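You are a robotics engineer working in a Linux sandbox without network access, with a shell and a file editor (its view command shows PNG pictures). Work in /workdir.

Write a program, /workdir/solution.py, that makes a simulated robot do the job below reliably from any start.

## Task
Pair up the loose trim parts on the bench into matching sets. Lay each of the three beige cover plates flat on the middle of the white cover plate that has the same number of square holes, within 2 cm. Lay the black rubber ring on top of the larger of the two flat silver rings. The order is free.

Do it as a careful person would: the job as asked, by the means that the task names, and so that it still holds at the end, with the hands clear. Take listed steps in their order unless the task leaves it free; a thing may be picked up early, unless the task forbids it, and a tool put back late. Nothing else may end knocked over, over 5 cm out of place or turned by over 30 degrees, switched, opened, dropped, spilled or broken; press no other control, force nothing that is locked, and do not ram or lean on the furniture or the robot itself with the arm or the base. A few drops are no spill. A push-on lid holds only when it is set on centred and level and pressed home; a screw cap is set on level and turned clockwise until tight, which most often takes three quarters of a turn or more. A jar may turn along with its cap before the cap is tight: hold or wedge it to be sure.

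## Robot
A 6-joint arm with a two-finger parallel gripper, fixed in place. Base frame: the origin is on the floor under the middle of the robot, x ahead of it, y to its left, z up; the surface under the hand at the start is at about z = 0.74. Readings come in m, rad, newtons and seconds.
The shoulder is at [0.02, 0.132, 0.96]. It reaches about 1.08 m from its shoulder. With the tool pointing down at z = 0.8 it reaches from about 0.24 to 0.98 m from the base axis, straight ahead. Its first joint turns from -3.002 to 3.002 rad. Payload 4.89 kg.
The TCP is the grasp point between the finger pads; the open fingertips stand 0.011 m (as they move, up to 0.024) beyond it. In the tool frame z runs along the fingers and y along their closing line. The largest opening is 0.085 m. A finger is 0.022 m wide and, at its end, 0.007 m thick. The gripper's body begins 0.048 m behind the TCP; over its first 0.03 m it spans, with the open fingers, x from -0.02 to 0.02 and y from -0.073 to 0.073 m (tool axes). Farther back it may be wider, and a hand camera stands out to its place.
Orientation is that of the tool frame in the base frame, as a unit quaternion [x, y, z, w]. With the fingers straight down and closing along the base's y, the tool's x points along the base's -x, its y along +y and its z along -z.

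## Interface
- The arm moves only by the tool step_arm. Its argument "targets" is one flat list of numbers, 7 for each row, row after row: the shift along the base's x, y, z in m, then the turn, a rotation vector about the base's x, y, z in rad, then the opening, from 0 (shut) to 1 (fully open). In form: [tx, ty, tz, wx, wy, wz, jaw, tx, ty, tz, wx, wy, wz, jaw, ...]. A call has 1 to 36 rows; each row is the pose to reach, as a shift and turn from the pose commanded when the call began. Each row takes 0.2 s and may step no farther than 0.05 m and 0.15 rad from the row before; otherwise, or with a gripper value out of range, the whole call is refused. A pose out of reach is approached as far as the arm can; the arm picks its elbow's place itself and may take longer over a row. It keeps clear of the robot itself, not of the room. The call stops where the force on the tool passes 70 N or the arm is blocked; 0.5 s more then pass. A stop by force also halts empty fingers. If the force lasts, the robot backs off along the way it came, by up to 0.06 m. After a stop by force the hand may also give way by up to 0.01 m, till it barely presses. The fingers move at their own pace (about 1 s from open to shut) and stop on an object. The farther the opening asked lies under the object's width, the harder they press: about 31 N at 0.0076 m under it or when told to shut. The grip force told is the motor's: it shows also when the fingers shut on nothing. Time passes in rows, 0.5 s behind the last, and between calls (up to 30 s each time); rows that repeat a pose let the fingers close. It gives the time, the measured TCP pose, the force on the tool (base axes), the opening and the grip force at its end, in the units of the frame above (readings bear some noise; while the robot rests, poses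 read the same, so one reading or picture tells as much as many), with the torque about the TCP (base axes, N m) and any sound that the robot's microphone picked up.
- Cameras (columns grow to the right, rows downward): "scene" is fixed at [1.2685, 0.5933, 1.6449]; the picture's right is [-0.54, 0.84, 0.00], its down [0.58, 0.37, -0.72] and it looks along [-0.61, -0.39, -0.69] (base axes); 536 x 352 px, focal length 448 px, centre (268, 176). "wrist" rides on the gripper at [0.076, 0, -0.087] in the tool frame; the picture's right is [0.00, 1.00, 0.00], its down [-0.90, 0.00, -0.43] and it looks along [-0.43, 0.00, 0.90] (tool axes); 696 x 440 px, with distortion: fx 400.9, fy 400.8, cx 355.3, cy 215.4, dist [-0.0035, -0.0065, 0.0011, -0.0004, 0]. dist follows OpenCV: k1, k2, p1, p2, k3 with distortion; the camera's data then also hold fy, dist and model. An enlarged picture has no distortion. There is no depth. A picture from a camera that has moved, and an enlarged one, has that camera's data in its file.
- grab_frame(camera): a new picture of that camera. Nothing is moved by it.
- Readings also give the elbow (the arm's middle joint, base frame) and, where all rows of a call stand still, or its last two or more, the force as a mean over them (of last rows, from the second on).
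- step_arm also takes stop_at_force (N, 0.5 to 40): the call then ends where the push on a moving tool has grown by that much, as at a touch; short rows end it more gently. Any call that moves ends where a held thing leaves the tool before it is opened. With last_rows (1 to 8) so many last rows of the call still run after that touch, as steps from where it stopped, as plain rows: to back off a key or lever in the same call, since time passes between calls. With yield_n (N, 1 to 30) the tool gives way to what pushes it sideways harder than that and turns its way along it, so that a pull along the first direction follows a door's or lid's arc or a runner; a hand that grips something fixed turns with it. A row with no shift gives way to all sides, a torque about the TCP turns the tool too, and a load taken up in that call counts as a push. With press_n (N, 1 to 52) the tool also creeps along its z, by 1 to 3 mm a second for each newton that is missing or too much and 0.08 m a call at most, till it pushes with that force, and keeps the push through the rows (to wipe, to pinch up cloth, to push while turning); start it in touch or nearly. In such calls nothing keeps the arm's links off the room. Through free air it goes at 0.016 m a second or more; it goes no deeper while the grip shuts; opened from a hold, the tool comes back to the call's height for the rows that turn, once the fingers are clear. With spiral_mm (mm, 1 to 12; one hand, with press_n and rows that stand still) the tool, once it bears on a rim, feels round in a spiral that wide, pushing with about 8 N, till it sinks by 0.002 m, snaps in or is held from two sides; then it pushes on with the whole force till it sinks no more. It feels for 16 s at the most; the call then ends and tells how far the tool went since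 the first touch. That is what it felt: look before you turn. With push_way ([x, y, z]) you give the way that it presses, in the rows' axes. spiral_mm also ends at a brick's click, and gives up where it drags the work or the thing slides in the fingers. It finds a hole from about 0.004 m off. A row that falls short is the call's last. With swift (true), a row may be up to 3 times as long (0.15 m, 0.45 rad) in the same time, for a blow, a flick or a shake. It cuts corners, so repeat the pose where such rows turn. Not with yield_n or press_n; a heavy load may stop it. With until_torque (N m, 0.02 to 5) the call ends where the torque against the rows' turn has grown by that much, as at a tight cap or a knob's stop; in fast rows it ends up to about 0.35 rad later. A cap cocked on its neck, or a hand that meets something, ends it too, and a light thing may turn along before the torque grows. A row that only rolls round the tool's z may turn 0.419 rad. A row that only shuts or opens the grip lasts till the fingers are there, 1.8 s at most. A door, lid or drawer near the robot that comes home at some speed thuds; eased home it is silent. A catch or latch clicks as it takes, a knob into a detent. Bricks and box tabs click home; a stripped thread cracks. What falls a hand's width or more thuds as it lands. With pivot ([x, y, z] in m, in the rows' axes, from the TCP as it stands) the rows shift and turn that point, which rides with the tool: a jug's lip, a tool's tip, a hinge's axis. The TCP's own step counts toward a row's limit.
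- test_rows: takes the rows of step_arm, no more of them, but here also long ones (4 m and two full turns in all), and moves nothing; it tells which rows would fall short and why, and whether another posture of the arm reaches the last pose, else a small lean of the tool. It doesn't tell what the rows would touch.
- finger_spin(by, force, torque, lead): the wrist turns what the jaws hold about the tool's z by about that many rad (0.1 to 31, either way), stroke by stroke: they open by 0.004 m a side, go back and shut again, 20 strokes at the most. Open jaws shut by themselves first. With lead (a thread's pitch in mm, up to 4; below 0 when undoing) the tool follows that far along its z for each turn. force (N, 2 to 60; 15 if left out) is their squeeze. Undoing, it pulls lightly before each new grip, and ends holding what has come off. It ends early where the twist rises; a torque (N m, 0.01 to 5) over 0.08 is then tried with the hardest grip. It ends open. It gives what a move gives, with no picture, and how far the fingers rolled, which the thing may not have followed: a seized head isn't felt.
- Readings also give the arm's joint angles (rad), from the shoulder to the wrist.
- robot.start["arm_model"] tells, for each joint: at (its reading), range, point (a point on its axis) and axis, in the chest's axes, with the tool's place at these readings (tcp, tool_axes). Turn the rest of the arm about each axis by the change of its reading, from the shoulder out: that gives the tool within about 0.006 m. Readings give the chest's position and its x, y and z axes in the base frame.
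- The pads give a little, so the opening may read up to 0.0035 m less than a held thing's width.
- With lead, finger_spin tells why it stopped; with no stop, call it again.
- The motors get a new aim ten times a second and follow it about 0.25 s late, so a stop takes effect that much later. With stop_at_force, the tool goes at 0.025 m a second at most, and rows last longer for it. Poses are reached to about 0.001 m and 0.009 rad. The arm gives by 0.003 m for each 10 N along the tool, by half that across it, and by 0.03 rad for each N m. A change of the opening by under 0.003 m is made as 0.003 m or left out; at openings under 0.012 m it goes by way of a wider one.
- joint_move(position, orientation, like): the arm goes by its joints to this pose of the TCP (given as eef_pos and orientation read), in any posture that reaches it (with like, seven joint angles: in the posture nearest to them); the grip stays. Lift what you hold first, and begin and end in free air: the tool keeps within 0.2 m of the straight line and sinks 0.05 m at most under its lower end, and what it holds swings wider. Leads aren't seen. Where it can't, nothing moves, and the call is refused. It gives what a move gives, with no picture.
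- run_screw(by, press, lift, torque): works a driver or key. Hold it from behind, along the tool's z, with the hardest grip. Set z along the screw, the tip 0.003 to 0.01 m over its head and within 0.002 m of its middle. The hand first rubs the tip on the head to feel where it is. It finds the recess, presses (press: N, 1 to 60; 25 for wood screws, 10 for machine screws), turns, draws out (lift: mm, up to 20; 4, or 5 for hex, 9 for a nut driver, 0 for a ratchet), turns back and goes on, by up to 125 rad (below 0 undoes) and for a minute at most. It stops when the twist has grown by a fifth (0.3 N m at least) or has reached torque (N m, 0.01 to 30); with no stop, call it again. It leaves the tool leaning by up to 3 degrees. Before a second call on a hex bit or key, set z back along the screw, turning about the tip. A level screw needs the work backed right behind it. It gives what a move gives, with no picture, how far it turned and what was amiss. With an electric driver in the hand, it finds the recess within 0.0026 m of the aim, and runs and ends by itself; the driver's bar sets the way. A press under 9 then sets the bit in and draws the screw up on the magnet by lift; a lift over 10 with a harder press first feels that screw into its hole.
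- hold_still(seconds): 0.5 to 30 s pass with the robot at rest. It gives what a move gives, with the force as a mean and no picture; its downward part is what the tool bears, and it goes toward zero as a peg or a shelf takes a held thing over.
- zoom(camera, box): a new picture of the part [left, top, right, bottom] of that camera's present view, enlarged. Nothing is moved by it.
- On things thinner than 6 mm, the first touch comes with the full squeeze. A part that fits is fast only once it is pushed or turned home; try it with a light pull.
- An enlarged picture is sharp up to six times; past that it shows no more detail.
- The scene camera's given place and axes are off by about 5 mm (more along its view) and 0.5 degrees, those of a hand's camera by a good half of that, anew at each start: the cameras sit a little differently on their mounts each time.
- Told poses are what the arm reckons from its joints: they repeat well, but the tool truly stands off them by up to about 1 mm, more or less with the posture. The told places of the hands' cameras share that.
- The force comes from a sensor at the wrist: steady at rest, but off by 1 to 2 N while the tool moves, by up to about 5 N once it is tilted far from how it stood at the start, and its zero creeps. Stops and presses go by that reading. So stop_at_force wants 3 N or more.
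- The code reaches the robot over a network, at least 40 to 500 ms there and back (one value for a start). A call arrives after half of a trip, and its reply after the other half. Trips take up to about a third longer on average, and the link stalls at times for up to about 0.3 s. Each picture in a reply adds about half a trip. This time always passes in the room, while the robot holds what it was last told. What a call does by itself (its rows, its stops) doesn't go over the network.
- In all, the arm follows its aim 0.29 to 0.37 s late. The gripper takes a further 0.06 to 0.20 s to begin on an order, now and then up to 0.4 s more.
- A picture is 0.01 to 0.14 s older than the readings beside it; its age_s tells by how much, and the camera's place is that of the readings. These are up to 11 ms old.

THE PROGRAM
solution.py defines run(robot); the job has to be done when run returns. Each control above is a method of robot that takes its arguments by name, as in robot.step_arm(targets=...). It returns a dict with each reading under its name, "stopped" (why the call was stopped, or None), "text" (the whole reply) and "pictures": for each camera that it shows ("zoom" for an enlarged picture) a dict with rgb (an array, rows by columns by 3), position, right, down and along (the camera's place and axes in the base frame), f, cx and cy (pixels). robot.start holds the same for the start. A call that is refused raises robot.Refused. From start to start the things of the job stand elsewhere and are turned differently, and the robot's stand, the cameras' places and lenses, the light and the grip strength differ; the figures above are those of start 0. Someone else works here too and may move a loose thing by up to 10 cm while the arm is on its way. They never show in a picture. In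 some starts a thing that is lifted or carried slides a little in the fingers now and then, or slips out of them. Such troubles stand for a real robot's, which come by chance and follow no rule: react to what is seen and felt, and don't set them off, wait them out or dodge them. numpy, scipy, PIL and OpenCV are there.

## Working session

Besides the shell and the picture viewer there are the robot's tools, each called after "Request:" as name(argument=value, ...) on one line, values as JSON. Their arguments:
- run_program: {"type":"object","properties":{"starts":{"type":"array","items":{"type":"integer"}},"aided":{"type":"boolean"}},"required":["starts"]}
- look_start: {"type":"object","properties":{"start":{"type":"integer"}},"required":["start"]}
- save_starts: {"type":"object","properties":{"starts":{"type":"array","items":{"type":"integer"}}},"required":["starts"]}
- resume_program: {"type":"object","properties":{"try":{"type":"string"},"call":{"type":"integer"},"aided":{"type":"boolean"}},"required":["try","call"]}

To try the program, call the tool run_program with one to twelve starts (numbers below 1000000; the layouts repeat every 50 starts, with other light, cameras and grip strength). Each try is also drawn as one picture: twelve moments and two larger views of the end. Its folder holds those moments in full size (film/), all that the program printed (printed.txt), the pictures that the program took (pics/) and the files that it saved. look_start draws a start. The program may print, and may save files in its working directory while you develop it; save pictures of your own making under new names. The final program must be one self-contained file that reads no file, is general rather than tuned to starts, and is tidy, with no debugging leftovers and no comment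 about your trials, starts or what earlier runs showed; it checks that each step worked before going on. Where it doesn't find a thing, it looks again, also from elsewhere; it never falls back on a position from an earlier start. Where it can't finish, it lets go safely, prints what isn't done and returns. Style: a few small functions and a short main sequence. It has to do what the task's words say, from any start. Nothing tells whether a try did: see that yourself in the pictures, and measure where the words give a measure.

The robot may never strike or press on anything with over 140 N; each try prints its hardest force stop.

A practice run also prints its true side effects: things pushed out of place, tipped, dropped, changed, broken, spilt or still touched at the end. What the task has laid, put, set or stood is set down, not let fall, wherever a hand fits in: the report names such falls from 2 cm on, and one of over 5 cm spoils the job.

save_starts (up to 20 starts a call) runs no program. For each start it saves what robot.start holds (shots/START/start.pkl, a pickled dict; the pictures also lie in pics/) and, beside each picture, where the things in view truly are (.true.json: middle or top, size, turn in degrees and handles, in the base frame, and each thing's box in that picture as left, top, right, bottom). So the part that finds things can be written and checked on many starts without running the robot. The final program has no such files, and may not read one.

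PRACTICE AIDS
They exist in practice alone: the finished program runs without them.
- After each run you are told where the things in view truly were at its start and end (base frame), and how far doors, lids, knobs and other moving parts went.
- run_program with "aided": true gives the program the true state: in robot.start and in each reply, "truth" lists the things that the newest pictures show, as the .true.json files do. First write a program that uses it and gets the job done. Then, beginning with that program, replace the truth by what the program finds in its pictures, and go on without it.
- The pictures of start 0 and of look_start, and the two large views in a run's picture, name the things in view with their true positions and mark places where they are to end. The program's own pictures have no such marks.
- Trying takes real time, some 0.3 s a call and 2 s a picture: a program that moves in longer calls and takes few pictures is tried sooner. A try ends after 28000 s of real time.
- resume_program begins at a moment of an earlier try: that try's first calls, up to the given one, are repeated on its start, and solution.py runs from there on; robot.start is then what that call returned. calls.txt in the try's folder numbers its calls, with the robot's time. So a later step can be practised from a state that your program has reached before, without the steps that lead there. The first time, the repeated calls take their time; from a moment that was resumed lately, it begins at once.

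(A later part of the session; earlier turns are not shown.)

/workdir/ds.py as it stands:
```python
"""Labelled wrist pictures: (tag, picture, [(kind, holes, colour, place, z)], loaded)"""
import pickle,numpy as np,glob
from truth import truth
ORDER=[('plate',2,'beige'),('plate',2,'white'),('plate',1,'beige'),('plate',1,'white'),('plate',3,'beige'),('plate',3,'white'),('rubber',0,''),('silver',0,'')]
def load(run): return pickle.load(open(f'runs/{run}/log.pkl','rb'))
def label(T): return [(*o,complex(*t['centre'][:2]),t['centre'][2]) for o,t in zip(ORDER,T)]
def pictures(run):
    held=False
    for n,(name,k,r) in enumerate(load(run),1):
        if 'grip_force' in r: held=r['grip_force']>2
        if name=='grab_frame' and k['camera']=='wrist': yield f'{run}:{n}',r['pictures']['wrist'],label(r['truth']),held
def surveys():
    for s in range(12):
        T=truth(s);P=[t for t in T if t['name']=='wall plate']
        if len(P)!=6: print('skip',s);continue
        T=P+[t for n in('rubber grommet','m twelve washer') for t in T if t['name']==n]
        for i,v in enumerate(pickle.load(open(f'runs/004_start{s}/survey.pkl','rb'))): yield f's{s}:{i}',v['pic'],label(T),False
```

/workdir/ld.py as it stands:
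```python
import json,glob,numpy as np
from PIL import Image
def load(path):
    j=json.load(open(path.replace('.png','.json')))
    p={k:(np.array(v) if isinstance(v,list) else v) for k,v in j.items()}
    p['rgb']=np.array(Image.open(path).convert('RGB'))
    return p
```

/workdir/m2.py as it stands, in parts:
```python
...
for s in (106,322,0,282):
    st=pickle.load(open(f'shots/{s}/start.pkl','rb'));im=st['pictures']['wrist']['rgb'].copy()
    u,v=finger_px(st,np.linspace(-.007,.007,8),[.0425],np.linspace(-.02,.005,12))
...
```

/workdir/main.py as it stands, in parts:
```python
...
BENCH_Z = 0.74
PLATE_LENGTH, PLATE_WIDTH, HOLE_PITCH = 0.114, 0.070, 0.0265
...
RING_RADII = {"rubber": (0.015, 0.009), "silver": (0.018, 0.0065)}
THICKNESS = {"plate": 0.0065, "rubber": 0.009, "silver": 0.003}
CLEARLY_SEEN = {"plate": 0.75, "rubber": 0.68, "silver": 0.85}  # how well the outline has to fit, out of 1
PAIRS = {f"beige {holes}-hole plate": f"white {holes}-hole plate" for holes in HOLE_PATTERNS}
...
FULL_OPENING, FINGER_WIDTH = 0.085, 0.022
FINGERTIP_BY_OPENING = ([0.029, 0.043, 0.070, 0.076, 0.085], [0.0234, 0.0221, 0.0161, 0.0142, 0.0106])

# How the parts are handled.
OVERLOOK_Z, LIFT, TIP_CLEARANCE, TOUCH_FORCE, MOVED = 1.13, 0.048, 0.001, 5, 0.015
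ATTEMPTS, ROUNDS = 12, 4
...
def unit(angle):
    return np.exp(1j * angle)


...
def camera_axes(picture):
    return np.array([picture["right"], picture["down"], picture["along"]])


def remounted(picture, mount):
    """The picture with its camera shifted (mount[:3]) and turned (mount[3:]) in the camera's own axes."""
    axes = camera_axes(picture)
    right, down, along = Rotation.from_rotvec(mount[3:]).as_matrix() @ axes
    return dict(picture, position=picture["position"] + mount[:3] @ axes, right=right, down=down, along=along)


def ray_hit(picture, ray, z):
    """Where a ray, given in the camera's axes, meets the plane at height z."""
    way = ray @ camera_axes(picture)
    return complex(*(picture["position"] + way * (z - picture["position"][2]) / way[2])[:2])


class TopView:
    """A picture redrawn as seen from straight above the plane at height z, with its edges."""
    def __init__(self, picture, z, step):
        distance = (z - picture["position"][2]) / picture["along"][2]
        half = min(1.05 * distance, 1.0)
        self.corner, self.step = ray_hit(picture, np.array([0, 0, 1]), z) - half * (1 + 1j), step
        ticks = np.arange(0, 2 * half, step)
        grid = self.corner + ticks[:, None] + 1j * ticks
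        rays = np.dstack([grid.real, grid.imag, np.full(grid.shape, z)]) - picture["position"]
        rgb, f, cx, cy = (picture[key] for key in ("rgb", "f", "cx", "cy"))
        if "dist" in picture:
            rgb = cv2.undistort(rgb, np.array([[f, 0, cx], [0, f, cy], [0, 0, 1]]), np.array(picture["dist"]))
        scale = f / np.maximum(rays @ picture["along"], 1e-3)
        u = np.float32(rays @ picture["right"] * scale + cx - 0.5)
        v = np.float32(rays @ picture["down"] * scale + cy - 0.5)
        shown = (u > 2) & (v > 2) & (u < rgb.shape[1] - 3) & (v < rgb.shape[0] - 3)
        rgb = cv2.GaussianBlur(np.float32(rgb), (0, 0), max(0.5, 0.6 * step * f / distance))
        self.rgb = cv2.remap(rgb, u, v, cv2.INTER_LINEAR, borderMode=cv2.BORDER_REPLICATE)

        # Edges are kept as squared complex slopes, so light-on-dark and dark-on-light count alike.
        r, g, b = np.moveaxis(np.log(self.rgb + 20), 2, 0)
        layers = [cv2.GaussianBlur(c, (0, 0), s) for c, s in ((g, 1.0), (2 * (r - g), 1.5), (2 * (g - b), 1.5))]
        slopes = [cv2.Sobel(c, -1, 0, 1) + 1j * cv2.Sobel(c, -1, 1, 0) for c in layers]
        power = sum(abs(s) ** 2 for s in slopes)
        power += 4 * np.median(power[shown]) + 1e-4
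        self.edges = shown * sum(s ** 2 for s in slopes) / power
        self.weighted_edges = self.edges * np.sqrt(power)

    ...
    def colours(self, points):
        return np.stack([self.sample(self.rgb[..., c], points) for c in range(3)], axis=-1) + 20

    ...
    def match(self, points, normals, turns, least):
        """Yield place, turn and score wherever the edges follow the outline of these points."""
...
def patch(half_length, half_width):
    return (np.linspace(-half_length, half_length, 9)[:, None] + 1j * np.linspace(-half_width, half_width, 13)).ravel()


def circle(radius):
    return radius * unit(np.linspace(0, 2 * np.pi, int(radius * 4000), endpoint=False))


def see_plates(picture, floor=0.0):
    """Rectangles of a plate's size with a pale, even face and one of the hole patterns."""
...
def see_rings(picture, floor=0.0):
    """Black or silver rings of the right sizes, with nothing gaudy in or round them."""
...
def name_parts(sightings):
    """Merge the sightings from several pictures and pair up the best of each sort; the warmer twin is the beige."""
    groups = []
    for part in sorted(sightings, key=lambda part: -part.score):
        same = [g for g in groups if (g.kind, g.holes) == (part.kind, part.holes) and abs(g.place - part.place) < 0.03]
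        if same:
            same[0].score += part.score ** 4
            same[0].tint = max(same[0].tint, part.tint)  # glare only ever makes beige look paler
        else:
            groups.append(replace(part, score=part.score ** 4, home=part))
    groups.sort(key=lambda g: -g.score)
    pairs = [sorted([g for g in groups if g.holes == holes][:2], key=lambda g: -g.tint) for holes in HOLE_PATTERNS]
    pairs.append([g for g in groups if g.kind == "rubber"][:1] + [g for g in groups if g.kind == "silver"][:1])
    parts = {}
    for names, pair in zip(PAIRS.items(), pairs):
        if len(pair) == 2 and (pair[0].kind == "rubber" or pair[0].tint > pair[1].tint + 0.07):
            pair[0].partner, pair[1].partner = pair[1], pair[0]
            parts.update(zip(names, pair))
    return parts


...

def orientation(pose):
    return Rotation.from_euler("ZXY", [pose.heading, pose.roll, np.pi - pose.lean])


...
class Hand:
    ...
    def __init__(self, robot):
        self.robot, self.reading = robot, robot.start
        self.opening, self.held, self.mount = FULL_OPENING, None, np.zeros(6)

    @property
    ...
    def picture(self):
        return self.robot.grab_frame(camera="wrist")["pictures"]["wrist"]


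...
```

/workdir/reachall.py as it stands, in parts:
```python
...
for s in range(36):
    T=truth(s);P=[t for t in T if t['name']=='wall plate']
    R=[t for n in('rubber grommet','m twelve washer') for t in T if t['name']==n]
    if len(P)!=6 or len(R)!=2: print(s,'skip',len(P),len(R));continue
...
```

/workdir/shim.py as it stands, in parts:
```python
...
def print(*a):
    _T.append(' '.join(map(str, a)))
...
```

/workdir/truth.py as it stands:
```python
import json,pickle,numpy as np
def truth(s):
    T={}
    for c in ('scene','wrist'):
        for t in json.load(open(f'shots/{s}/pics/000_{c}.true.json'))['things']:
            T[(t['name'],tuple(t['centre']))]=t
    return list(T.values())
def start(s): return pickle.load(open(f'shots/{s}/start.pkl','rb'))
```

View /tmp/a.png

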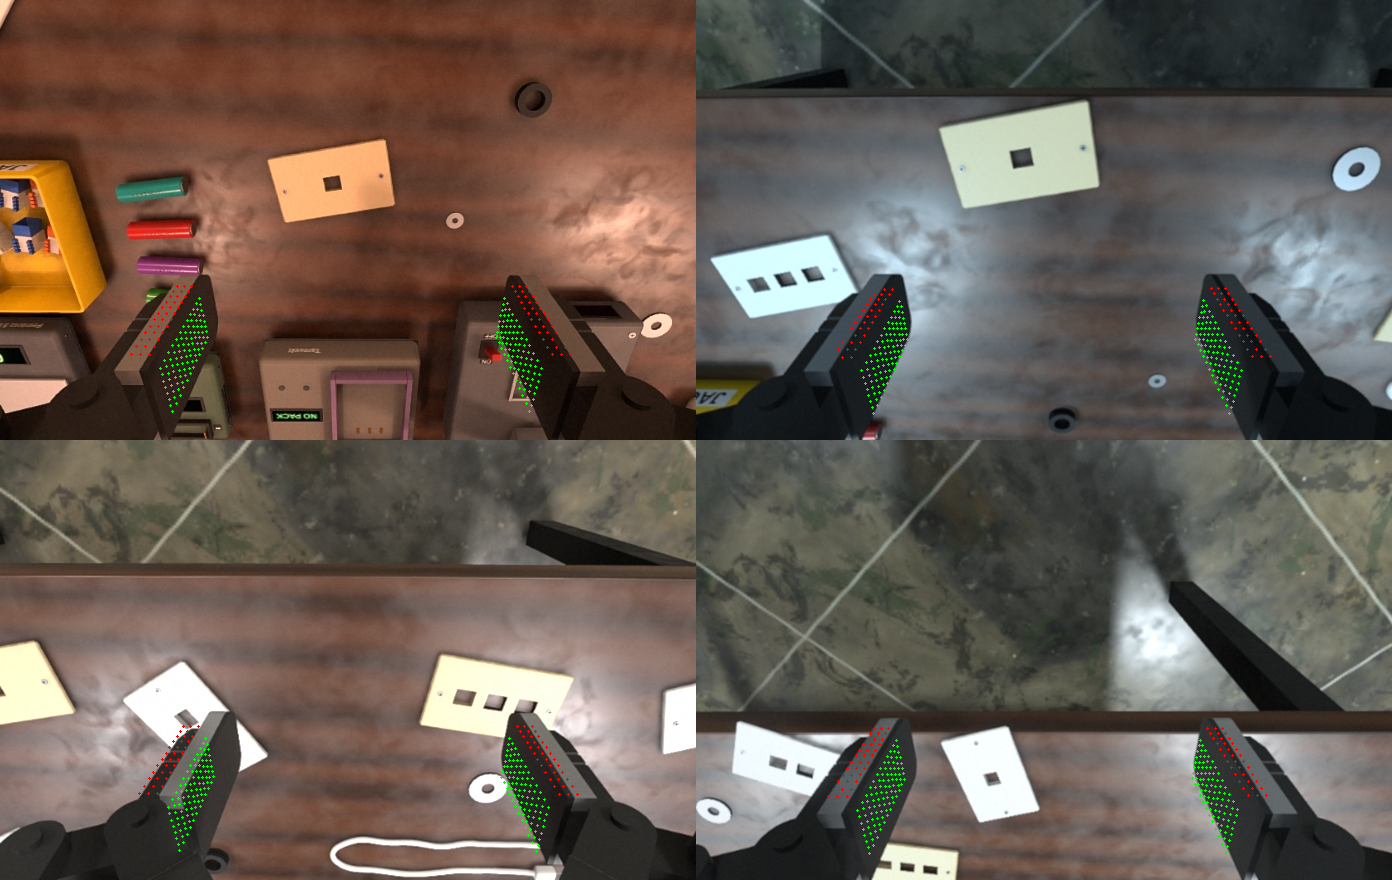

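```bash
cd /workdir && cat > m3.py <<'E'
import pickle,glob,numpy as np,cv2,json
from main import *
from multiprocessing import Pool
S=sorted(int(d.split('/')[1]) for d in glob.glob('shots/*'))
def finger_px(st,xs,ys,zs):
    p=st['pictures']['wrist']
    pts=np.array([[x,s*y,z] for x in xs for y in ys for z in zs for s in(-1,1)])
    rays=(Rotation.from_quat(st['orientation']).apply(pts)+st['eef_pos']-p['position'])@camera_axes(p).T
    u,v=(rays[:,:2]/rays[:,2:]*p['f']+[p['cx'],p['cy']]).T.astype(int)
    return u,v
def job(s):
    st=pickle.load(open(f'shots/{s}/start.pkl','rb'));p=st['pictures']['wrist'];rgb=cv2.GaussianBlur(np.float32(p['rgb']),(0,0),2)
    u,v=finger_px(st,np.linspace(-.007,.007,8),[.0425],np.linspace(-.02,.005,12))
    pad=np.median(rgb[v,u],axis=0)+20
    h,w,_=rgb.shape
    cor=np.median(rgb[int(.92*h):,np.r_[0:int(.1*w),int(.9*w):w]].reshape(-1,3),axis=0)+20
    T=json.load(open(f'shots/{s}/pics/000_wrist.true.json'))['things']
    P=[t for t in T if t['name']=='wall plate']
    out=[]
    view=TopView(p,.745,.002)
    def vis(pl,m):
        r=camera_axes(p)@(np.array([pl.real,pl.imag,.745])-p['position']);uu,vv=r[:2]/r[2]*p['f']+[p['cx'],p['cy']]
        return m<uu<w-m and m<vv<(h-m if 260<uu<450 else 260-m)
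    if len(P)==6:
        for i,t in enumerate(P):
            pl=complex(*t['centre'][:2])
            if vis(pl,40):
                strip=patch(.3*PLATE_LENGTH,.05*PLATE_WIDTH)+.25j*PLATE_WIDTH
                out.append(('beige' if i%2==0 else 'white',np.median(view.colours(pl+np.r_[strip,-strip]*unit(np.radians(t['yaw']+90))),axis=0)))
    for kind,n in(('rubber','rubber grommet'),('silver','m twelve washer')):
        for t in T:
            pl=complex(*t['centre'][:2])
            if t['name']==n and vis(pl,25):
                outer,inner=RING_RADII[kind];vw=TopView(p,BENCH_Z+.7*THICKNESS[kind],.001);o=np.r_[circle(outer),circle(inner)]
                M=[(abs(a-pl),a,sc) for a,_,sc in vw.match(o,o/abs(o),[0.],.4) if abs(a-pl)<.012]
                if not M: out.append((kind+'MISS',np.ones(3)));continue
                _,a,sc=min(M,key=lambda m:m[0])
                out.append((kind,np.array([np.median(vw.colours(a+circle(r)),axis=0) for r in(inner/2,(outer+inner)/2,outer+.011)]),sc))
    return s,pad,cor,out
with Pool(2) as Q: R=Q.map(job,S)
pickle.dump(R,open('/tmp/col.pkl','wb'))
E
time python m3.py; cat > m4.py <<'E'
import pickle,numpy as np
np.set_printoptions(precision=2,suppress=True,linewidth=160)
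R=pickle.load(open('/tmp/col.pkl','rb'))
def ch(c): return np.log([c[0]/c[1],c[2]/c[1]])
for kind in('white','beige','rubber','silver'):
    for ref in ('none','pad','cor'):
        X=[]
        for s,pad,cor,out in R:
            g={'none':np.ones(3),'pad':pad,'cor':cor}[ref]
            for o in out:
                if o[0]==kind:
                    c=o[1] if o[1].ndim==1 else o[1][1]
                    if c.max()<272: X.append(ch(c/g))
        X=np.array(X);print(kind,ref,len(X),'mean',X.mean(0),'sd',X.std(0),'min',X.min(0),'max',X.max(0))
for kind in('white','beige'):
    print(kind,'R',sorted((round(o[1][0]),s) for s,_,_,out in R for o in out if o[0]==kind)[:8])
print([(s,o[0]) for s,_,_,out in R for o in out if 'MISS' in o[0]])
for kind in('rubber','silver'):
    print(kind,'scores',sorted((round(float(o[2]),2),s) for s,_,_,out in R for o in out if o[0]==kind)[:8])
    for s,pad,cor,out in R:
        for o in out:
            if o[0]==kind:
                hole,wall,around=o[1]
                plain = all(c[1] < 1.08 * c[0] and c.max() < 1.7 * c.min() for c in (hole, around))
                grey = wall.max() < 1.3 * wall.min()
                shade = wall[0] < min(0.93 * around[0], 170) if kind == "rubber" else wall[2] > 1.1 * around[2]
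                if not(plain and grey and shade): print('  rej',s,plain,grey,shade,hole,wall,around,pad)
X=np.array([ch(r[1]) for r in R]);print('pad cast',X.mean(0),X.std(0),np.sort(X[:,0]-X[:,1])[[0,1,2,3,-4,-3,-2,-1]])
E
python m4.py
```

```text
white none 37 mean [ 0.01 -0.02] sd [0.03 0.02] min [-0.05 -0.06] max [0.08 0.03]
white pad 37 mean [-0.04  0.02] sd [0.02 0.02] min [-0.09 -0.02] max [-0.01  0.06]
white cor 37 mean [-0.04  0.05] sd [0.04 0.09] min [-0.21 -0.02] max [0.01 0.51]
beige none 43 mean [ 0.07 -0.19] sd [0.04 0.04] min [-0.06 -0.27] max [ 0.17 -0.08]
beige pad 43 mean [ 0.03 -0.15] sd [0.03 0.03] min [-0.06 -0.19] max [ 0.06 -0.05]
beige cor 43 mean [ 0.04 -0.14] sd [0.03 0.08] min [-0.04 -0.19] max [0.09 0.33]
rubber none 25 mean [ 0.04 -0.03] sd [0.05 0.05] min [-0.03 -0.15] max [0.24 0.04]
rubber pad 25 mean [-0.02  0.02] sd [0.01 0.01] min [-0.04  0.  ] max [-0.01  0.06]
rubber cor 25 mean [-0.01  0.05] sd [0.02 0.1 ] min [-0.06  0.01] max [0.02 0.52]
silver none 14 mean [0.   0.01] sd [0.05 0.04] min [-0.15 -0.05] max [0.08 0.1 ]
silver pad 14 mean [-0.04  0.04] sd [0.01 0.01] min [-0.06  0.02] max [-0.02  0.08]
silver cor 14 mean [-0.02  0.04] sd [0.01 0.02] min [-0.03  0.01] max [-0.   0.1]
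white R [(202, 272), (211, 309), (228, 305), (236, 20), (239, 212), (241, 301), (243, 280), (245, 213)]
beige R [(208, 250), (214, 406), (225, 322), (228, 280), (232, 856), (234, 206), (236, 25), (237, 213)]
[]
rubber scores [(0.72, 706), (0.75, 314), (0.76, 23), (0.76, 207), (0.76, 806), (0.78, 106), (0.78, 856), (0.79, 7)]
  rej 106 False False True [64.29 46.19 38.28] [86.52 68.06 58.32] [129.7   89.06  72.01] [68.17 52.91 45.21]
silver scores [(0.93, 2), (0.95, 259), (0.95, 333), (0.96, 223), (0.96, 806), (0.97, 219), (0.97, 221), (0.97, 228)]
pad cast [ 0.06 -0.05] [0.04 0.04] [-0.15 -0.08 -0.04 -0.04  0.25  0.26  0.27  0.41]
real	0m4.982s
user	0m7.285s
sys	0m1.139s
```

```bash
cd /workdir && cat > r106.py <<'E'
from main import *
from ld import *
F=sorted(glob.glob('runs/016_start106/pics/*wrist.png'))
ims=[]
for f in F:
    n=int(f.split('/')[-1][:3])
    if 255<n<375:
        p=load(f)
        print(n,round(p['position'][2],2),[(s.holes,np.round(s.place,3),round(s.score,2),round(s.tint,2)) for s in see_plates(p) if s.holes==2])
        im=cv2.resize(p['rgb'],(278,176),interpolation=cv2.INTER_AREA);cv2.putText(im,str(n),(3,14),0,.5,(0,255,0));ims.append(im)
ims=ims[:30]
while len(ims)%5: ims.append(ims[0]*0)
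Image.fromarray(np.vstack([np.hstack(ims[i:i+5]) for i in range(0,len(ims),5)])).save('/tmp/a.png')
E
python r106.py | sed 's/np.float64//g;s/np.complex128//g;s/np.float32//g'
```

```text
256 1.22 [(2, (0.372+0.25j), (0.77), (0.25)), (2, (0.394+0.163j), (0.78), (0.69))]
259 0.9 []
262 1.22 [(2, (0.372+0.25j), (0.78), (0.3))]
264 1.22 [(2, (0.372+0.25j), (0.78), (0.29))]
266 1.22 [(2, (0.372+0.25j), (0.77), (0.32))]
268 1.22 [(2, (0.372+0.25j), (0.78), (0.27))]
272 1.22 [(2, (0.372+0.249j), (0.78), (0.31))]
274 1.22 [(2, (0.372+0.25j), (0.78), (0.28))]
277 1.22 [(2, (0.372+0.25j), (0.78), (0.33))]
279 1.22 [(2, (0.372+0.25j), (0.77), (0.33))]
281 1.22 [(2, (0.372+0.25j), (0.78), (0.29))]
285 1.22 [(2, (0.372+0.249j), (0.78), (0.26)), (2, (0.395+0.161j), (0.62), (0.67))]
287 1.22 [(2, (0.372+0.25j), (0.78), (0.34))]
289 1.22 [(2, (0.372+0.25j), (0.78), (0.25)), (2, (0.395+0.162j), (0.77), (0.65))]
291 0.9 [(2, (0.395+0.16j), (0.73), (0.67))]
299 1.22 [(2, (0.372+0.249j), (0.78), (0.28))]
301 1.22 [(2, (0.372+0.25j), (0.78), (0.26))]
303 1.22 [(2, (0.372+0.25j), (0.78), (0.33))]
305 1.22 [(2, (0.372+0.25j), (0.77), (0.33))]
307 1.22 [(2, (0.372+0.25j), (0.78), (0.23)), (2, (0.394+0.162j), (0.72), (0.65))]
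310 0.9 []
313 1.22 [(2, (0.372+0.25j), (0.78), (0.26)), (2, (0.394+0.162j), (0.72), (0.68))]
322 0.9 []
329 1.22 [(2, (0.373+0.248j), (0.94), (0.68))]
331 1.22 []
333 1.22 [(2, (0.375+0.247j), (0.74), (0.7))]
335 0.89 []
343 0.89 []
349 1.22 []
352 1.22 []
355 1.22 [(2, (0.373+0.247j), (0.94), (0.66))]
357 1.22 []
359 1.22 []
```

View /tmp/a.png

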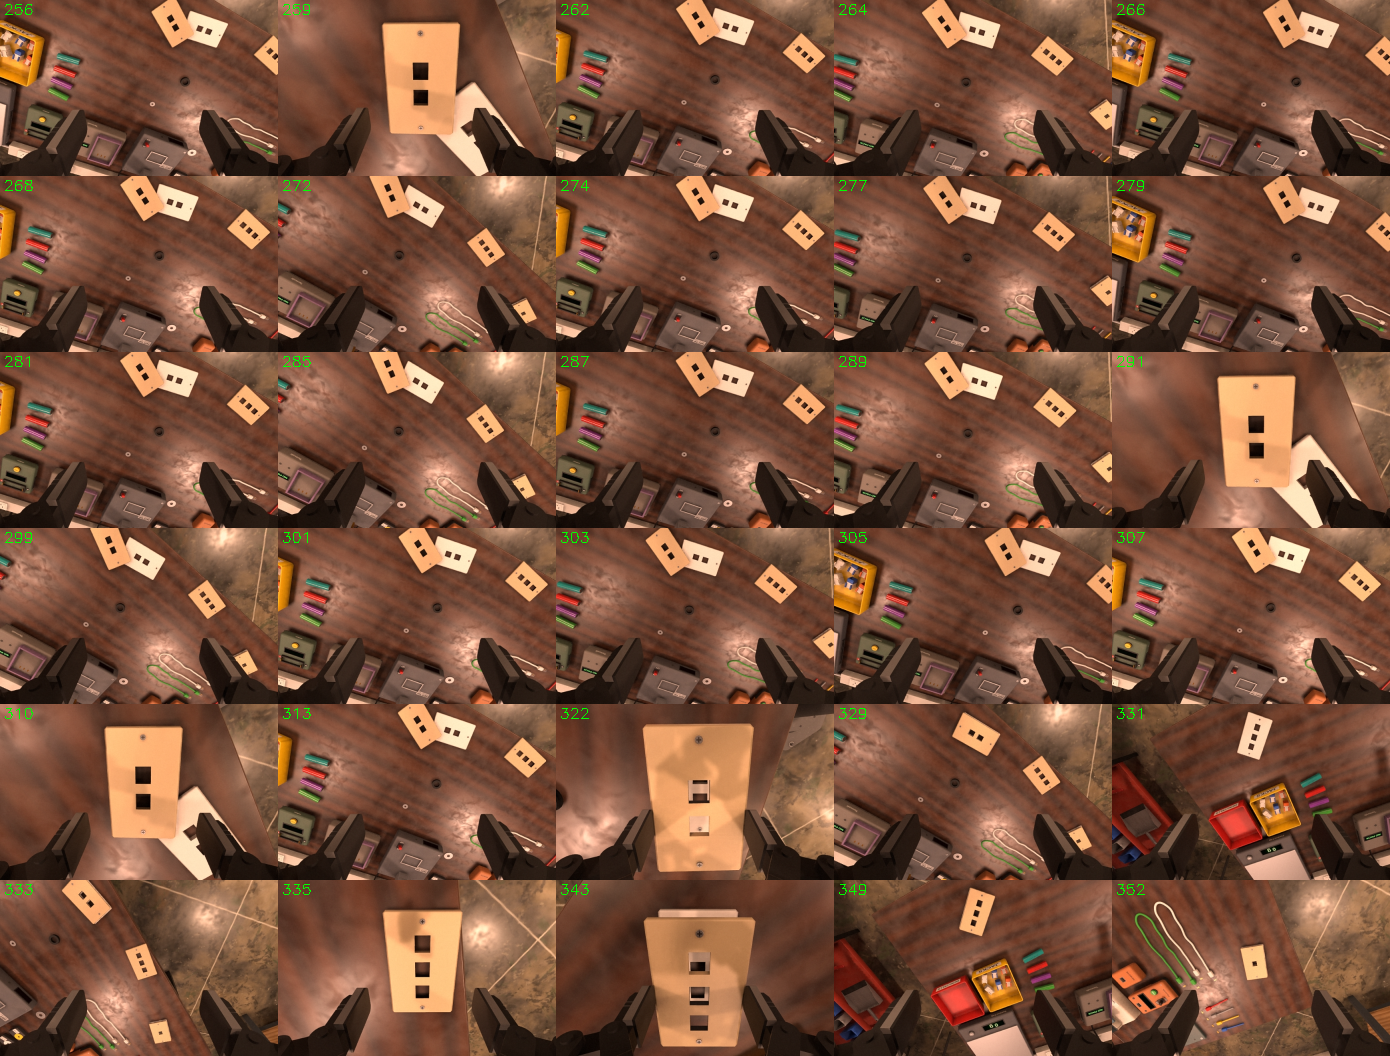

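```bash
cd /workdir && cp main.py main_v6.py && python - <<'E'
s=open('main.py').read()
s=s.replace('''FINGERTIP_BY_OPENING = ([0.029, 0.043, 0.070, 0.076, 0.085], [0.0234, 0.0221, 0.0161, 0.0142, 0.0106])
''','''FINGERTIP_BY_OPENING = ([0.029, 0.043, 0.070, 0.076, 0.085], [0.0234, 0.0221, 0.0161, 0.0142, 0.0106])
PAD_COLOUR = np.array([1.04, 1.0, 0.97])
HAZE = 20  # added to all colour values, so that their ratios mean the same in dark places as in light ones
''')
s=s.replace('''def ray_hit(picture, ray, z):''','''def white_balance(reading):
    """The gains that take the colour cast out of the hand's pictures; the open finger pads serve as a grey card."""
    picture = reading["pictures"]["wrist"]
    pads = [(x, side * reading["width"] / 2, z)
            for x in np.linspace(-0.007, 0.007, 8) for side in (-1, 1) for z in np.linspace(-0.02, 0.005, 12)]
    points = reading["eef_pos"] + Rotation.from_quat(reading["orientation"]).apply(pads)
    x, y, depth = camera_axes(picture) @ (points - picture["position"]).T
    pixels = [picture["cy"] + picture["f"] * y / depth, picture["cx"] + picture["f"] * x / depth]
    layers = np.moveaxis(cv2.GaussianBlur(np.float32(picture["rgb"]) + HAZE, (0, 0), 2), 2, 0)
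    grey = np.array([np.median(ndimage.map_coordinates(layer, pixels, order=0, mode="nearest")) for layer in layers])
    return PAD_COLOUR * grey[1] / grey


def ray_hit(picture, ray, z):''')
s=s.replace('''        rgb = cv2.GaussianBlur(np.float32(rgb), (0, 0), max(0.5, 0.6 * step * f / distance))
''','''        rgb = (np.float32(rgb) + HAZE) * np.float32(picture.get("gains", 1))
        rgb = cv2.GaussianBlur(rgb, (0, 0), max(0.5, 0.6 * step * f / distance))
''')
s=s.replace("np.log(self.rgb + 20)","np.log(self.rgb)").replace("for c in range(3)], axis=-1) + 20","for c in range(3)], axis=-1)")
s=s.replace('''        self.opening, self.held, self.mount = FULL_OPENING, None, np.zeros(6)
''','''        self.opening, self.held = FULL_OPENING, None
        self.mount, self.gains = np.zeros(6), white_balance(robot.start)
''')
s=s.replace('''        return self.robot.grab_frame(camera="wrist")["pictures"]["wrist"]''','''        return dict(self.robot.grab_frame(camera="wrist")["pictures"]["wrist"], gains=self.gains)''')
open('main.py','w').write(s)
E
diff main_v6.py main.py; cat > m5.py <<'E'
import pickle,glob,numpy as np,cv2
from main import *
np.set_printoptions(precision=2,suppress=True,linewidth=160)
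S=sorted(int(d.split('/')[1]) for d in glob.glob('shots/*'))
R=[]
for s in S:
    st=pickle.load(open(f'shots/{s}/start.pkl','rb'));g=white_balance(st);rgb=np.float32(st['pictures']['wrist']['rgb'])
    G=rgb[...,1];noise=np.median(abs(G-cv2.GaussianBlur(G,(0,0),1.2))[380:,:60])
    a=cv2.GaussianBlur(G,(0,0),.7);b=cv2.GaussianBlur(G,(0,0),3)
    gm=lambda x:np.hypot(cv2.Sobel(x,-1,1,0),cv2.Sobel(x,-1,0,1))
    sharp=np.percentile(gm(a),99.7)/np.percentile(gm(b),99.7)
    R.append((s,np.log(g[0]),np.log(g[2]),noise,sharp,np.median(G[400:,np.r_[0:60,-60:0]]),np.mean(G),st['width']))
R=np.array(R)
for i,n in enumerate(['gR','gB','noise','sharp','body','mean','width'],1):
    o=np.argsort(R[:,i]);print(n,'low',[(int(R[j,0]),round(float(R[j,i]),2)) for j in o[:5]],'med',round(np.median(R[:,i]),3),'high',[(int(R[j,0]),round(float(R[j,i]),2)) for j in o[-5:]])
E
python m5.py
```

```text
29a30,31
> PAD_COLOUR = np.array([1.04, 1.0, 0.97])
> HAZE = 20  # added to all colour values, so that their ratios mean the same in dark places as in light ones
90a93,105
> def white_balance(reading):
>     """The gains that take the colour cast out of the hand's pictures; the open finger pads serve as a grey card."""
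>     picture = reading["pictures"]["wrist"]
>     pads = [(x, side * reading["width"] / 2, z)
>             for x in np.linspace(-0.007, 0.007, 8) for side in (-1, 1) for z in np.linspace(-0.02, 0.005, 12)]
>     points = reading["eef_pos"] + Rotation.from_quat(reading["orientation"]).apply(pads)
>     x, y, depth = camera_axes(picture) @ (points - picture["position"]).T
>     pixels = [picture["cy"] + picture["f"] * y / depth, picture["cx"] + picture["f"] * x / depth]
>     layers = np.moveaxis(cv2.GaussianBlur(np.float32(picture["rgb"]) + HAZE, (0, 0), 2), 2, 0)
>     grey = np.array([np.median(ndimage.map_coordinates(layer, pixels, order=0, mode="nearest")) for layer in layers])
>     return PAD_COLOUR * grey[1] / grey
> 
> 
114c129,130
<         rgb = cv2.GaussianBlur(np.float32(rgb), (0, 0), max(0.5, 0.6 * step * f / distance))
---
>         rgb = (np.float32(rgb) + HAZE) * np.float32(picture.get("gains", 1))
>         rgb = cv2.GaussianBlur(rgb, (0, 0), max(0.5, 0.6 * step * f / distance))
118c134
<         r, g, b = np.moveaxis(np.log(self.rgb + 20), 2, 0)
---
>         r, g, b = np.moveaxis(np.log(self.rgb), 2, 0)
131c147
<         return np.stack([self.sample(self.rgb[..., c], points) for c in range(3)], axis=-1) + 20
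---
>         return np.stack([self.sample(self.rgb[..., c], points) for c in range(3)], axis=-1)
326c342,343
<         self.opening, self.held, self.mount = FULL_OPENING, None, np.zeros(6)
---
>         self.opening, self.held = FULL_OPENING, None
>         self.mount, self.gains = np.zeros(6), white_balance(robot.start)
384c401
<         return self.robot.grab_frame(camera="wrist")["pictures"]["wrist"]
---
>         return dict(self.robot.grab_frame(camera="wrist")["pictures"]["wrist"], gains=self.gains)
gR low [(106, -0.21), (18, -0.11), (222, -0.09), (321, -0.09), (31, -0.08)] med -0.018 high [(250, 0.05), (280, 0.05), (356, 0.05), (282, 0.06), (322, 0.13)]
gB low [(356, -0.1), (322, -0.09), (22, -0.06), (283, -0.05), (329, -0.05)] med 0.015 high [(222, 0.09), (756, 0.09), (334, 0.1), (321, 0.11), (106, 0.13)]
noise low [(219, 0.52), (306, 0.55), (10, 0.56), (312, 0.56), (273, 0.59)] med 1.025 high [(23, 1.78), (35, 1.85), (317, 1.96), (29, 2.25), (230, 2.27)]
sharp low [(318, 1.65), (268, 1.93), (217, 2.0), (10, 2.04), (856, 2.04)] med 2.373 high [(106, 2.81), (35, 2.82), (0, 2.85), (228, 2.97), (406, 3.01)]
body low [(213, 14.0), (232, 14.0), (706, 14.0), (261, 15.0), (313, 16.0)] med 28.5 high [(329, 97.0), (310, 111.0), (267, 114.0), (263, 119.0), (202, 127.0)]
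mean low [(305, 63.28), (309, 64.64), (250, 64.97), (219, 69.15), (24, 69.33)] med 87.383 high [(506, 112.88), (323, 114.26), (756, 114.57), (6, 119.07), (656, 125.35)]
width low [(22, 0.09), (201, 0.09), (211, 0.09), (303, 0.09), (305, 0.09)] med 0.085 high [(456, 0.09), (606, 0.09), (556, 0.09), (506, 0.09), (756, 0.09)]
```

```bash
cd /workdir && cat > ev10.py <<'E'
import glob,sys,os
os.environ['OMP_NUM_THREADS']='1'
from main import *
from ds import *
from multiprocessing import Pool
cv2.setNumThreads(1)
C={'same':((1,1,1),0,0),'orange':((1.7,1,.65),0,0),'blue':((.6,1,1.35),0,0),'green':((.8,1.15,.8),0,0),'magenta':((1.2,.8,1.2),0,0),'dark':((.45,)*3,0,0),'bright':((1.9,)*3,0,0),'blur':((1,1,1),1.6,0),'noise':((1,1,1),0,9)}
def warp(p,c):
    g,b,n=C[c];x=(np.float32(p['rgb'])/255)**2.2*np.float32(g);x=np.clip(x,0,1)**(1/2.2)*255
    if b: x=cv2.GaussianBlur(x,(0,0),b)
    if n: x=x+np.random.normal(0,n,x.shape)
    return dict(p,rgb=np.uint8(np.clip(x+.5,0,255)))
def job(run):
    L=load(run);pics=[]
    for name,k,r in L:
        if name=='step_arm':
            if r['eef_pos'][2]<1.1 and pics: break
            rd=r
        if name=='grab_frame' and k['camera']=='wrist': pics.append((r['pictures']['wrist'],rd));T=label(r['truth'])
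    pics=pics[:8];res={}
    for c in sys.argv[1:]:
        gains=white_balance(dict(pics[0][1],pictures={'wrist':warp(pics[0][0],c)}))
        S=[]
        for p,_ in pics:
            p=dict(warp(p,c),gains=gains);S+=[*see_plates(p),*see_rings(p)]
        ok=lambda s:any(t[:2]==(s.kind,s.holes) and abs(t[3]-s.place)<.025 for t in T)
        P=name_parts(S);bad=[k for k,p in P.items() if abs([t for t in T if t[:2]==(p.kind,p.holes) and t[2] in k][0][3]-p.place)>.025]
        unsure=[(k,round(float(p.home.score),2)) for k,p in P.items() if p.home.score<=CLEARLY_SEEN[p.kind]]
        res[c]=(np.array([[sum(s.kind==k and ok(s)==o for s in S) for k in('plate','rubber','silver')] for o in(True,False)]),
          f'{run} n{len(pics)} missing {[k for k in PAIRS if k not in P]} wrong {bad} unsure {unsure}' if len(P)<8 or bad or unsure else None)
    return res
R=[d[5:] for p in ('009','010','012') for d in sorted(glob.glob(f'runs/{p}_start*'))]+['011_start26']
with Pool(2) as P: O=P.map(job,R)
for c in sys.argv[1:]:
    print(c,'true/false sightings',sum(o[c][0] for o in O).tolist())
    for o in O:
        if o[c][1]: print('    ',o[c][1])
E
time python ev10.py same orange blue green magenta dark bright blur noise 2>&1 | cut -c1-220
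```

```text
Still running in the background as job /tmp/bash_jobs.1000/0d06c7fcf8bd (pid 6782).
```

```bash
cat /tmp/bash_jobs.1000/0d06c7fcf8bd/stdout | cut -c1-200
```

```text
same true/false sightings [[603, 121, 118], [6, 0, 0]]
     009_start20 n8 missing ['beige 2-hole plate'] wrong [] unsure []
orange true/false sightings [[605, 122, 116], [12, 0, 0]]
     009_start20 n8 missing ['beige 2-hole plate'] wrong [] unsure []
blue true/false sightings [[604, 114, 113], [6, 0, 0]]
     009_start20 n8 missing ['beige 2-hole plate'] wrong [] unsure []
     009_start5 n6 missing ['beige 2-hole plate'] wrong [] unsure []
     010_start58 n8 missing ['beige 3-hole plate'] wrong [] unsure []
     010_start83 n6 missing ['beige 2-hole plate'] wrong [] unsure []
     012_start104 n6 missing ['beige 1-hole plate', 'beige 3-hole plate'] wrong [] unsure []
green true/false sightings [[602, 116, 116], [5, 0, 0]]
     009_start20 n8 missing ['beige 2-hole plate'] wrong [] unsure []
magenta true/false sightings [[602, 122, 119], [8, 0, 0]]
     009_start20 n8 missing ['beige 2-hole plate'] wrong [] unsure []
dark true/false sightings [[491, 122, 118], [3, 0, 0]]
     009_start10 n6 missing ['beige 1-hole plate', 'beige 3-hole plate'] wrong [] unsure []
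     009_start17 n6 missing ['beige 1-hole plate', 'beige 2-hole plate', 'beige 3-hole plate'] wrong [] unsure []
     009_start20 n8 missing ['beige 1-hole plate', 'beige 2-hole plate', 'beige 3-hole plate'] wrong [] unsure []
     010_start51 n6 missing ['beige 2-hole plate'] wrong [] unsure []
     010_start68 n6 missing ['beige 2-hole plate'] wrong [] unsure []
     012_start107 n6 missing ['beige 1-hole plate', 'beige 2-hole plate', 'beige 3-hole plate'] wrong [] unsure []
     012_start115 n7 missing ['beige 1-hole plate', 'beige 2-hole plate'] wrong [] unsure [('beige 3-hole plate', 0.73)]
bright true/false sightings [[584, 118, 107], [21, 0, 0]]
     009_start0 n6 missing ['beige 1-hole plate', 'beige 2-hole plate', 'beige 3-hole plate'] wrong [] unsure []
     009_start17 n6 missing ['beige 1-hole plate', 'beige 2-hole plate'] wrong [] unsure []
     009_start20 n8 missing ['beige 2-hole plate'] wrong [] unsure []
     009_start5 n6 missing ['beige 1-hole plate', 'beige 2-hole plate', 'beige 3-hole plate'] wrong [] unsure []
     009_start6 n6 missing ['beige 1-hole plate', 'beige 2-hole plate', 'beige 3-hole plate'] wrong [] unsure []
     010_start58 n8 missing ['beige 1-hole plate', 'beige 2-hole plate', 'beige 3-hole plate'] wrong [] unsure []
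     010_start62 n6 missing ['beige 1-hole plate', 'beige 2-hole plate'] wrong [] unsure []
     010_start68 n6 missing ['beige 1-hole plate'] wrong [] unsure []
     010_start69 n5 missing ['beige 3-hole plate'] wrong [] unsure []
     010_start74 n6 missing ['beige 1-hole plate', 'beige 2-hole plate', 'beige 3-hole plate'] wrong [] unsure []
     010_start76 n6 missing ['beige 2-hole plate'] wrong [] unsure []
     010_start78 n8 missing ['beige 1-hole plate', 'beige 2-hole plate', 'beige 3-hole plate'] wrong [] unsure []
     010_start80 n6 missing [] wrong [] unsure [('white 1-hole plate', 0.7)]
     010_start83 n6 missing ['beige 2-hole plate'] wrong [] unsure []
     010_start84 n6 missing ['beige 1-hole plate', 'beige 3-hole plate'] wrong [] unsure []
     012_start102 n6 missing ['beige 1-hole plate', 'beige 2-hole plate', 'beige 3-hole plate'] wrong [] unsure []
     012_start104 n6 missing ['beige 1-hole plate', 'beige 2-hole plate', 'beige 3-hole plate'] wrong [] unsure []
     012_start114 n6 missing ['beige 1-hole plate', 'beige 2-hole plate', 'beige 3-hole plate'] wrong [] unsure []
     012_start123 n7 missing ['beige 3-hole plate'] wrong [] unsure []
     011_start26 n6 missing ['beige 1-hole plate', 'beige 2-hole plate', 'beige 3-hole plate'] wrong [] unsure []
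blur true/false sightings [[601, 106, 114], [3, 3, 0]]
     009_start10 n6 missing [] wrong [] unsure [('rubber ring', 0.66)]
     009_start17 n6 missing [] wrong [] unsure [('rubber ring', 0.66)]
     009_start20 n8 missing ['beige 2-hole plate'] wrong [] unsure []
     012_start102 n6 missing [] wrong [] unsure [('rubber ring', 0.66)]
     012_start121 n7 missing [] wrong [] unsure [('rubber ring', 0.66)]
noise true/false sightings [[585, 1, 106], [3, 0, 0]]
     009_start0 n6 missing ['rubber ring'] wrong [] unsure []
     009_start10 n6 missing ['rubber ring'] wrong [] unsure []
     009_start17 n6 missing ['rubber ring'] wrong [] unsure [('white 1-hole plate', 0.7)]
     009_start20 n8 missing ['beige 2-hole plate', 'rubber ring'] wrong [] unsure []
     009_start31 n6 missing ['rubber ring'] wrong [] unsure []
     009_start5 n6 missing ['rubber ring'] wrong [] unsure []
     009_start6 n6 missing ['rubber ring'] wrong [] unsure []
     010_start51 n6 missing ['rubber ring'] wrong [] unsure []
     010_start58 n8 missing ['rubber ring'] wrong [] unsure []
     010_start62 n6 missing ['rubber ring'] wrong [] unsure []
     010_start66 n6 missing ['rubber ring'] wrong [] unsure []
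     010_start68 n6 missing ['rubber ring'] wrong [] unsure []
     010_start69 n5 missing ['rubber ring'] wrong [] unsure []
     010_start74 n6 missing ['rubber ring'] wrong [] unsure []
     010_start76 n6 missing ['rubber ring'] wrong [] unsure []
     010_start78 n8 missing ['rubber ring'] wrong [] unsure []
     010_start80 n6 missing ['rubber ring'] wrong [] unsure [('white 1-hole plate', 0.74)]
     010_start83 n6 missing ['rubber ring'] wrong [] unsure []
     010_start84 n6 missing ['rubber ring'] wrong [] unsure []
     012_start102 n6 missing ['rubber ring'] wrong [] unsure []
     012_start103 n6 missing ['rubber ring'] wrong [] unsure []
     012_start104 n6 missing ['rubber ring'] wrong [] unsure []
     012_start107 n6 missing ['rubber ring'] wrong [] unsure []
     012_start109 n6 missing ['rubber ring'] wrong [] unsure []
     012_start111 n7 missing ['rubber ring'] wrong [] unsure []
     012_start113 n7 missing ['rubber ring'] wrong [] unsure []
     012_start114 n6 missing ['rubber ring'] wrong [] unsure []
     012_start115 n7 missing ['rubber ring'] wrong [] unsure []
     012_start121 n7 missing ['rubber ring'] wrong [] unsure []
     012_start122 n6 missing ['rubber ring'] wrong [] unsure []
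     012_start123 n7 missing ['rubber ring'] wrong [] unsure []
     011_start26 n6 missing [] wrong [] unsure [('rubber ring', 0.62)]
```

```bash
cd /workdir && cat main.py shim.py > solution.py && cat rep.py && python - <<'E'
import pickle,numpy as np
R=pickle.load(open('/tmp/col.pkl','rb'))
print(sorted([(round(o[1][2]),round(float(np.log(o[1][0]/o[1][2])),2),s) for s,_,_,out in R for o in out if o[0]=='beige'])[-12:])
E
```

```text
"""rep.py NNN [starts]: one-paragraph report per try of an aided batch"""
import sys,glob,re,collections
from ds import *
for d in sorted(glob.glob(f'runs/{sys.argv[1]}_start*'),key=lambda d:int(d.split('start')[-1])):
    run=d[5:]
    if sys.argv[2:] and run.split('start')[1] not in sys.argv[2:]: continue
    try: L=load(run)
    except Exception as e: print(run,'no log');continue
    tr=open(d+'/trace.txt').read().splitlines()
    msgs=collections.Counter(l for l in tr if not l.startswith('  '))
    print(f"== {run} calls {len(L)} t={[r['time'] for n,k,r in L if 'time' in r][-1]:.0f}",[l.split(None,1)[1] for l in tr if l.startswith('  mount')],'parts',sum(l.startswith('  survey') for l in tr))
    for m,c in msgs.items(): print('    ',c,'x',m[:150])
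    G=[(n,k['glance'],r) for n,(name,k,r) in enumerate(L,1) if 'glance' in k]
    if 'truth' not in L[-1][2] or not L[-1][2]['truth']:
        print('     missed glances',[n for n,g,r in G if not g[3]]);continue
    T=label(L[-1][2]['truth'])
    print('     end mm',[round(abs(T[i][3]-T[i+1][3])*1000,1) for i in(2,0,4,6)],'z',[T[i][4] for i in(2,0,4,6)],'tilt',[L[-1][2]['truth'][i]['tilt'] for i in(2,0,4,6)],end=' ')
    errs=[]
    for n,g,r in G:
        t=[t for t in label(r['truth']) if t[:2]==g[:2] and (g[0]!='plate' or (t[2]=='beige')==g[2])][0]
        if g[3]: errs.append((float(round(abs(t[3]-g[4])*1000,1)),n))
    print('glance err med',np.median([e for e,n in errs]),'worst',sorted(errs)[-2:],'missed',[n for n,g,r in G if not g[3] and not(g[6] and g[0]=='plate')][:14])
    prev=None
    for n,(name,k,r) in enumerate(L,1):
        T=label(r['truth'])
        if 'eef_pos' in r: e=r['eef_pos']
        if prev:
            for a,b in zip(prev,T):
                if abs(a[3]-b[3])>.004 and a[4]<.756 and b[4]<.76 and not(r.get('grip_force',0)>2 and abs(b[3]-complex(*e[:2]))<.05): print('     moved',n,name,a[:3],np.round(a[3],3),np.round(b[3],3),'hand',np.round(pe,2),np.round(e,2))
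        prev=T;pe=e if 'e' in dir() else None
[(224, 0.17, 319), (225, 0.15, 332), (225, 0.2, 19), (226, 0.18, 22), (226, 0.19, 204), (231, 0.17, 506), (233, 0.1, 330), (237, 0.07, 30), (240, 0.13, 209), (249, 0.1, 214), (251, 0.09, 3), (254, 0.08, 323)]
```

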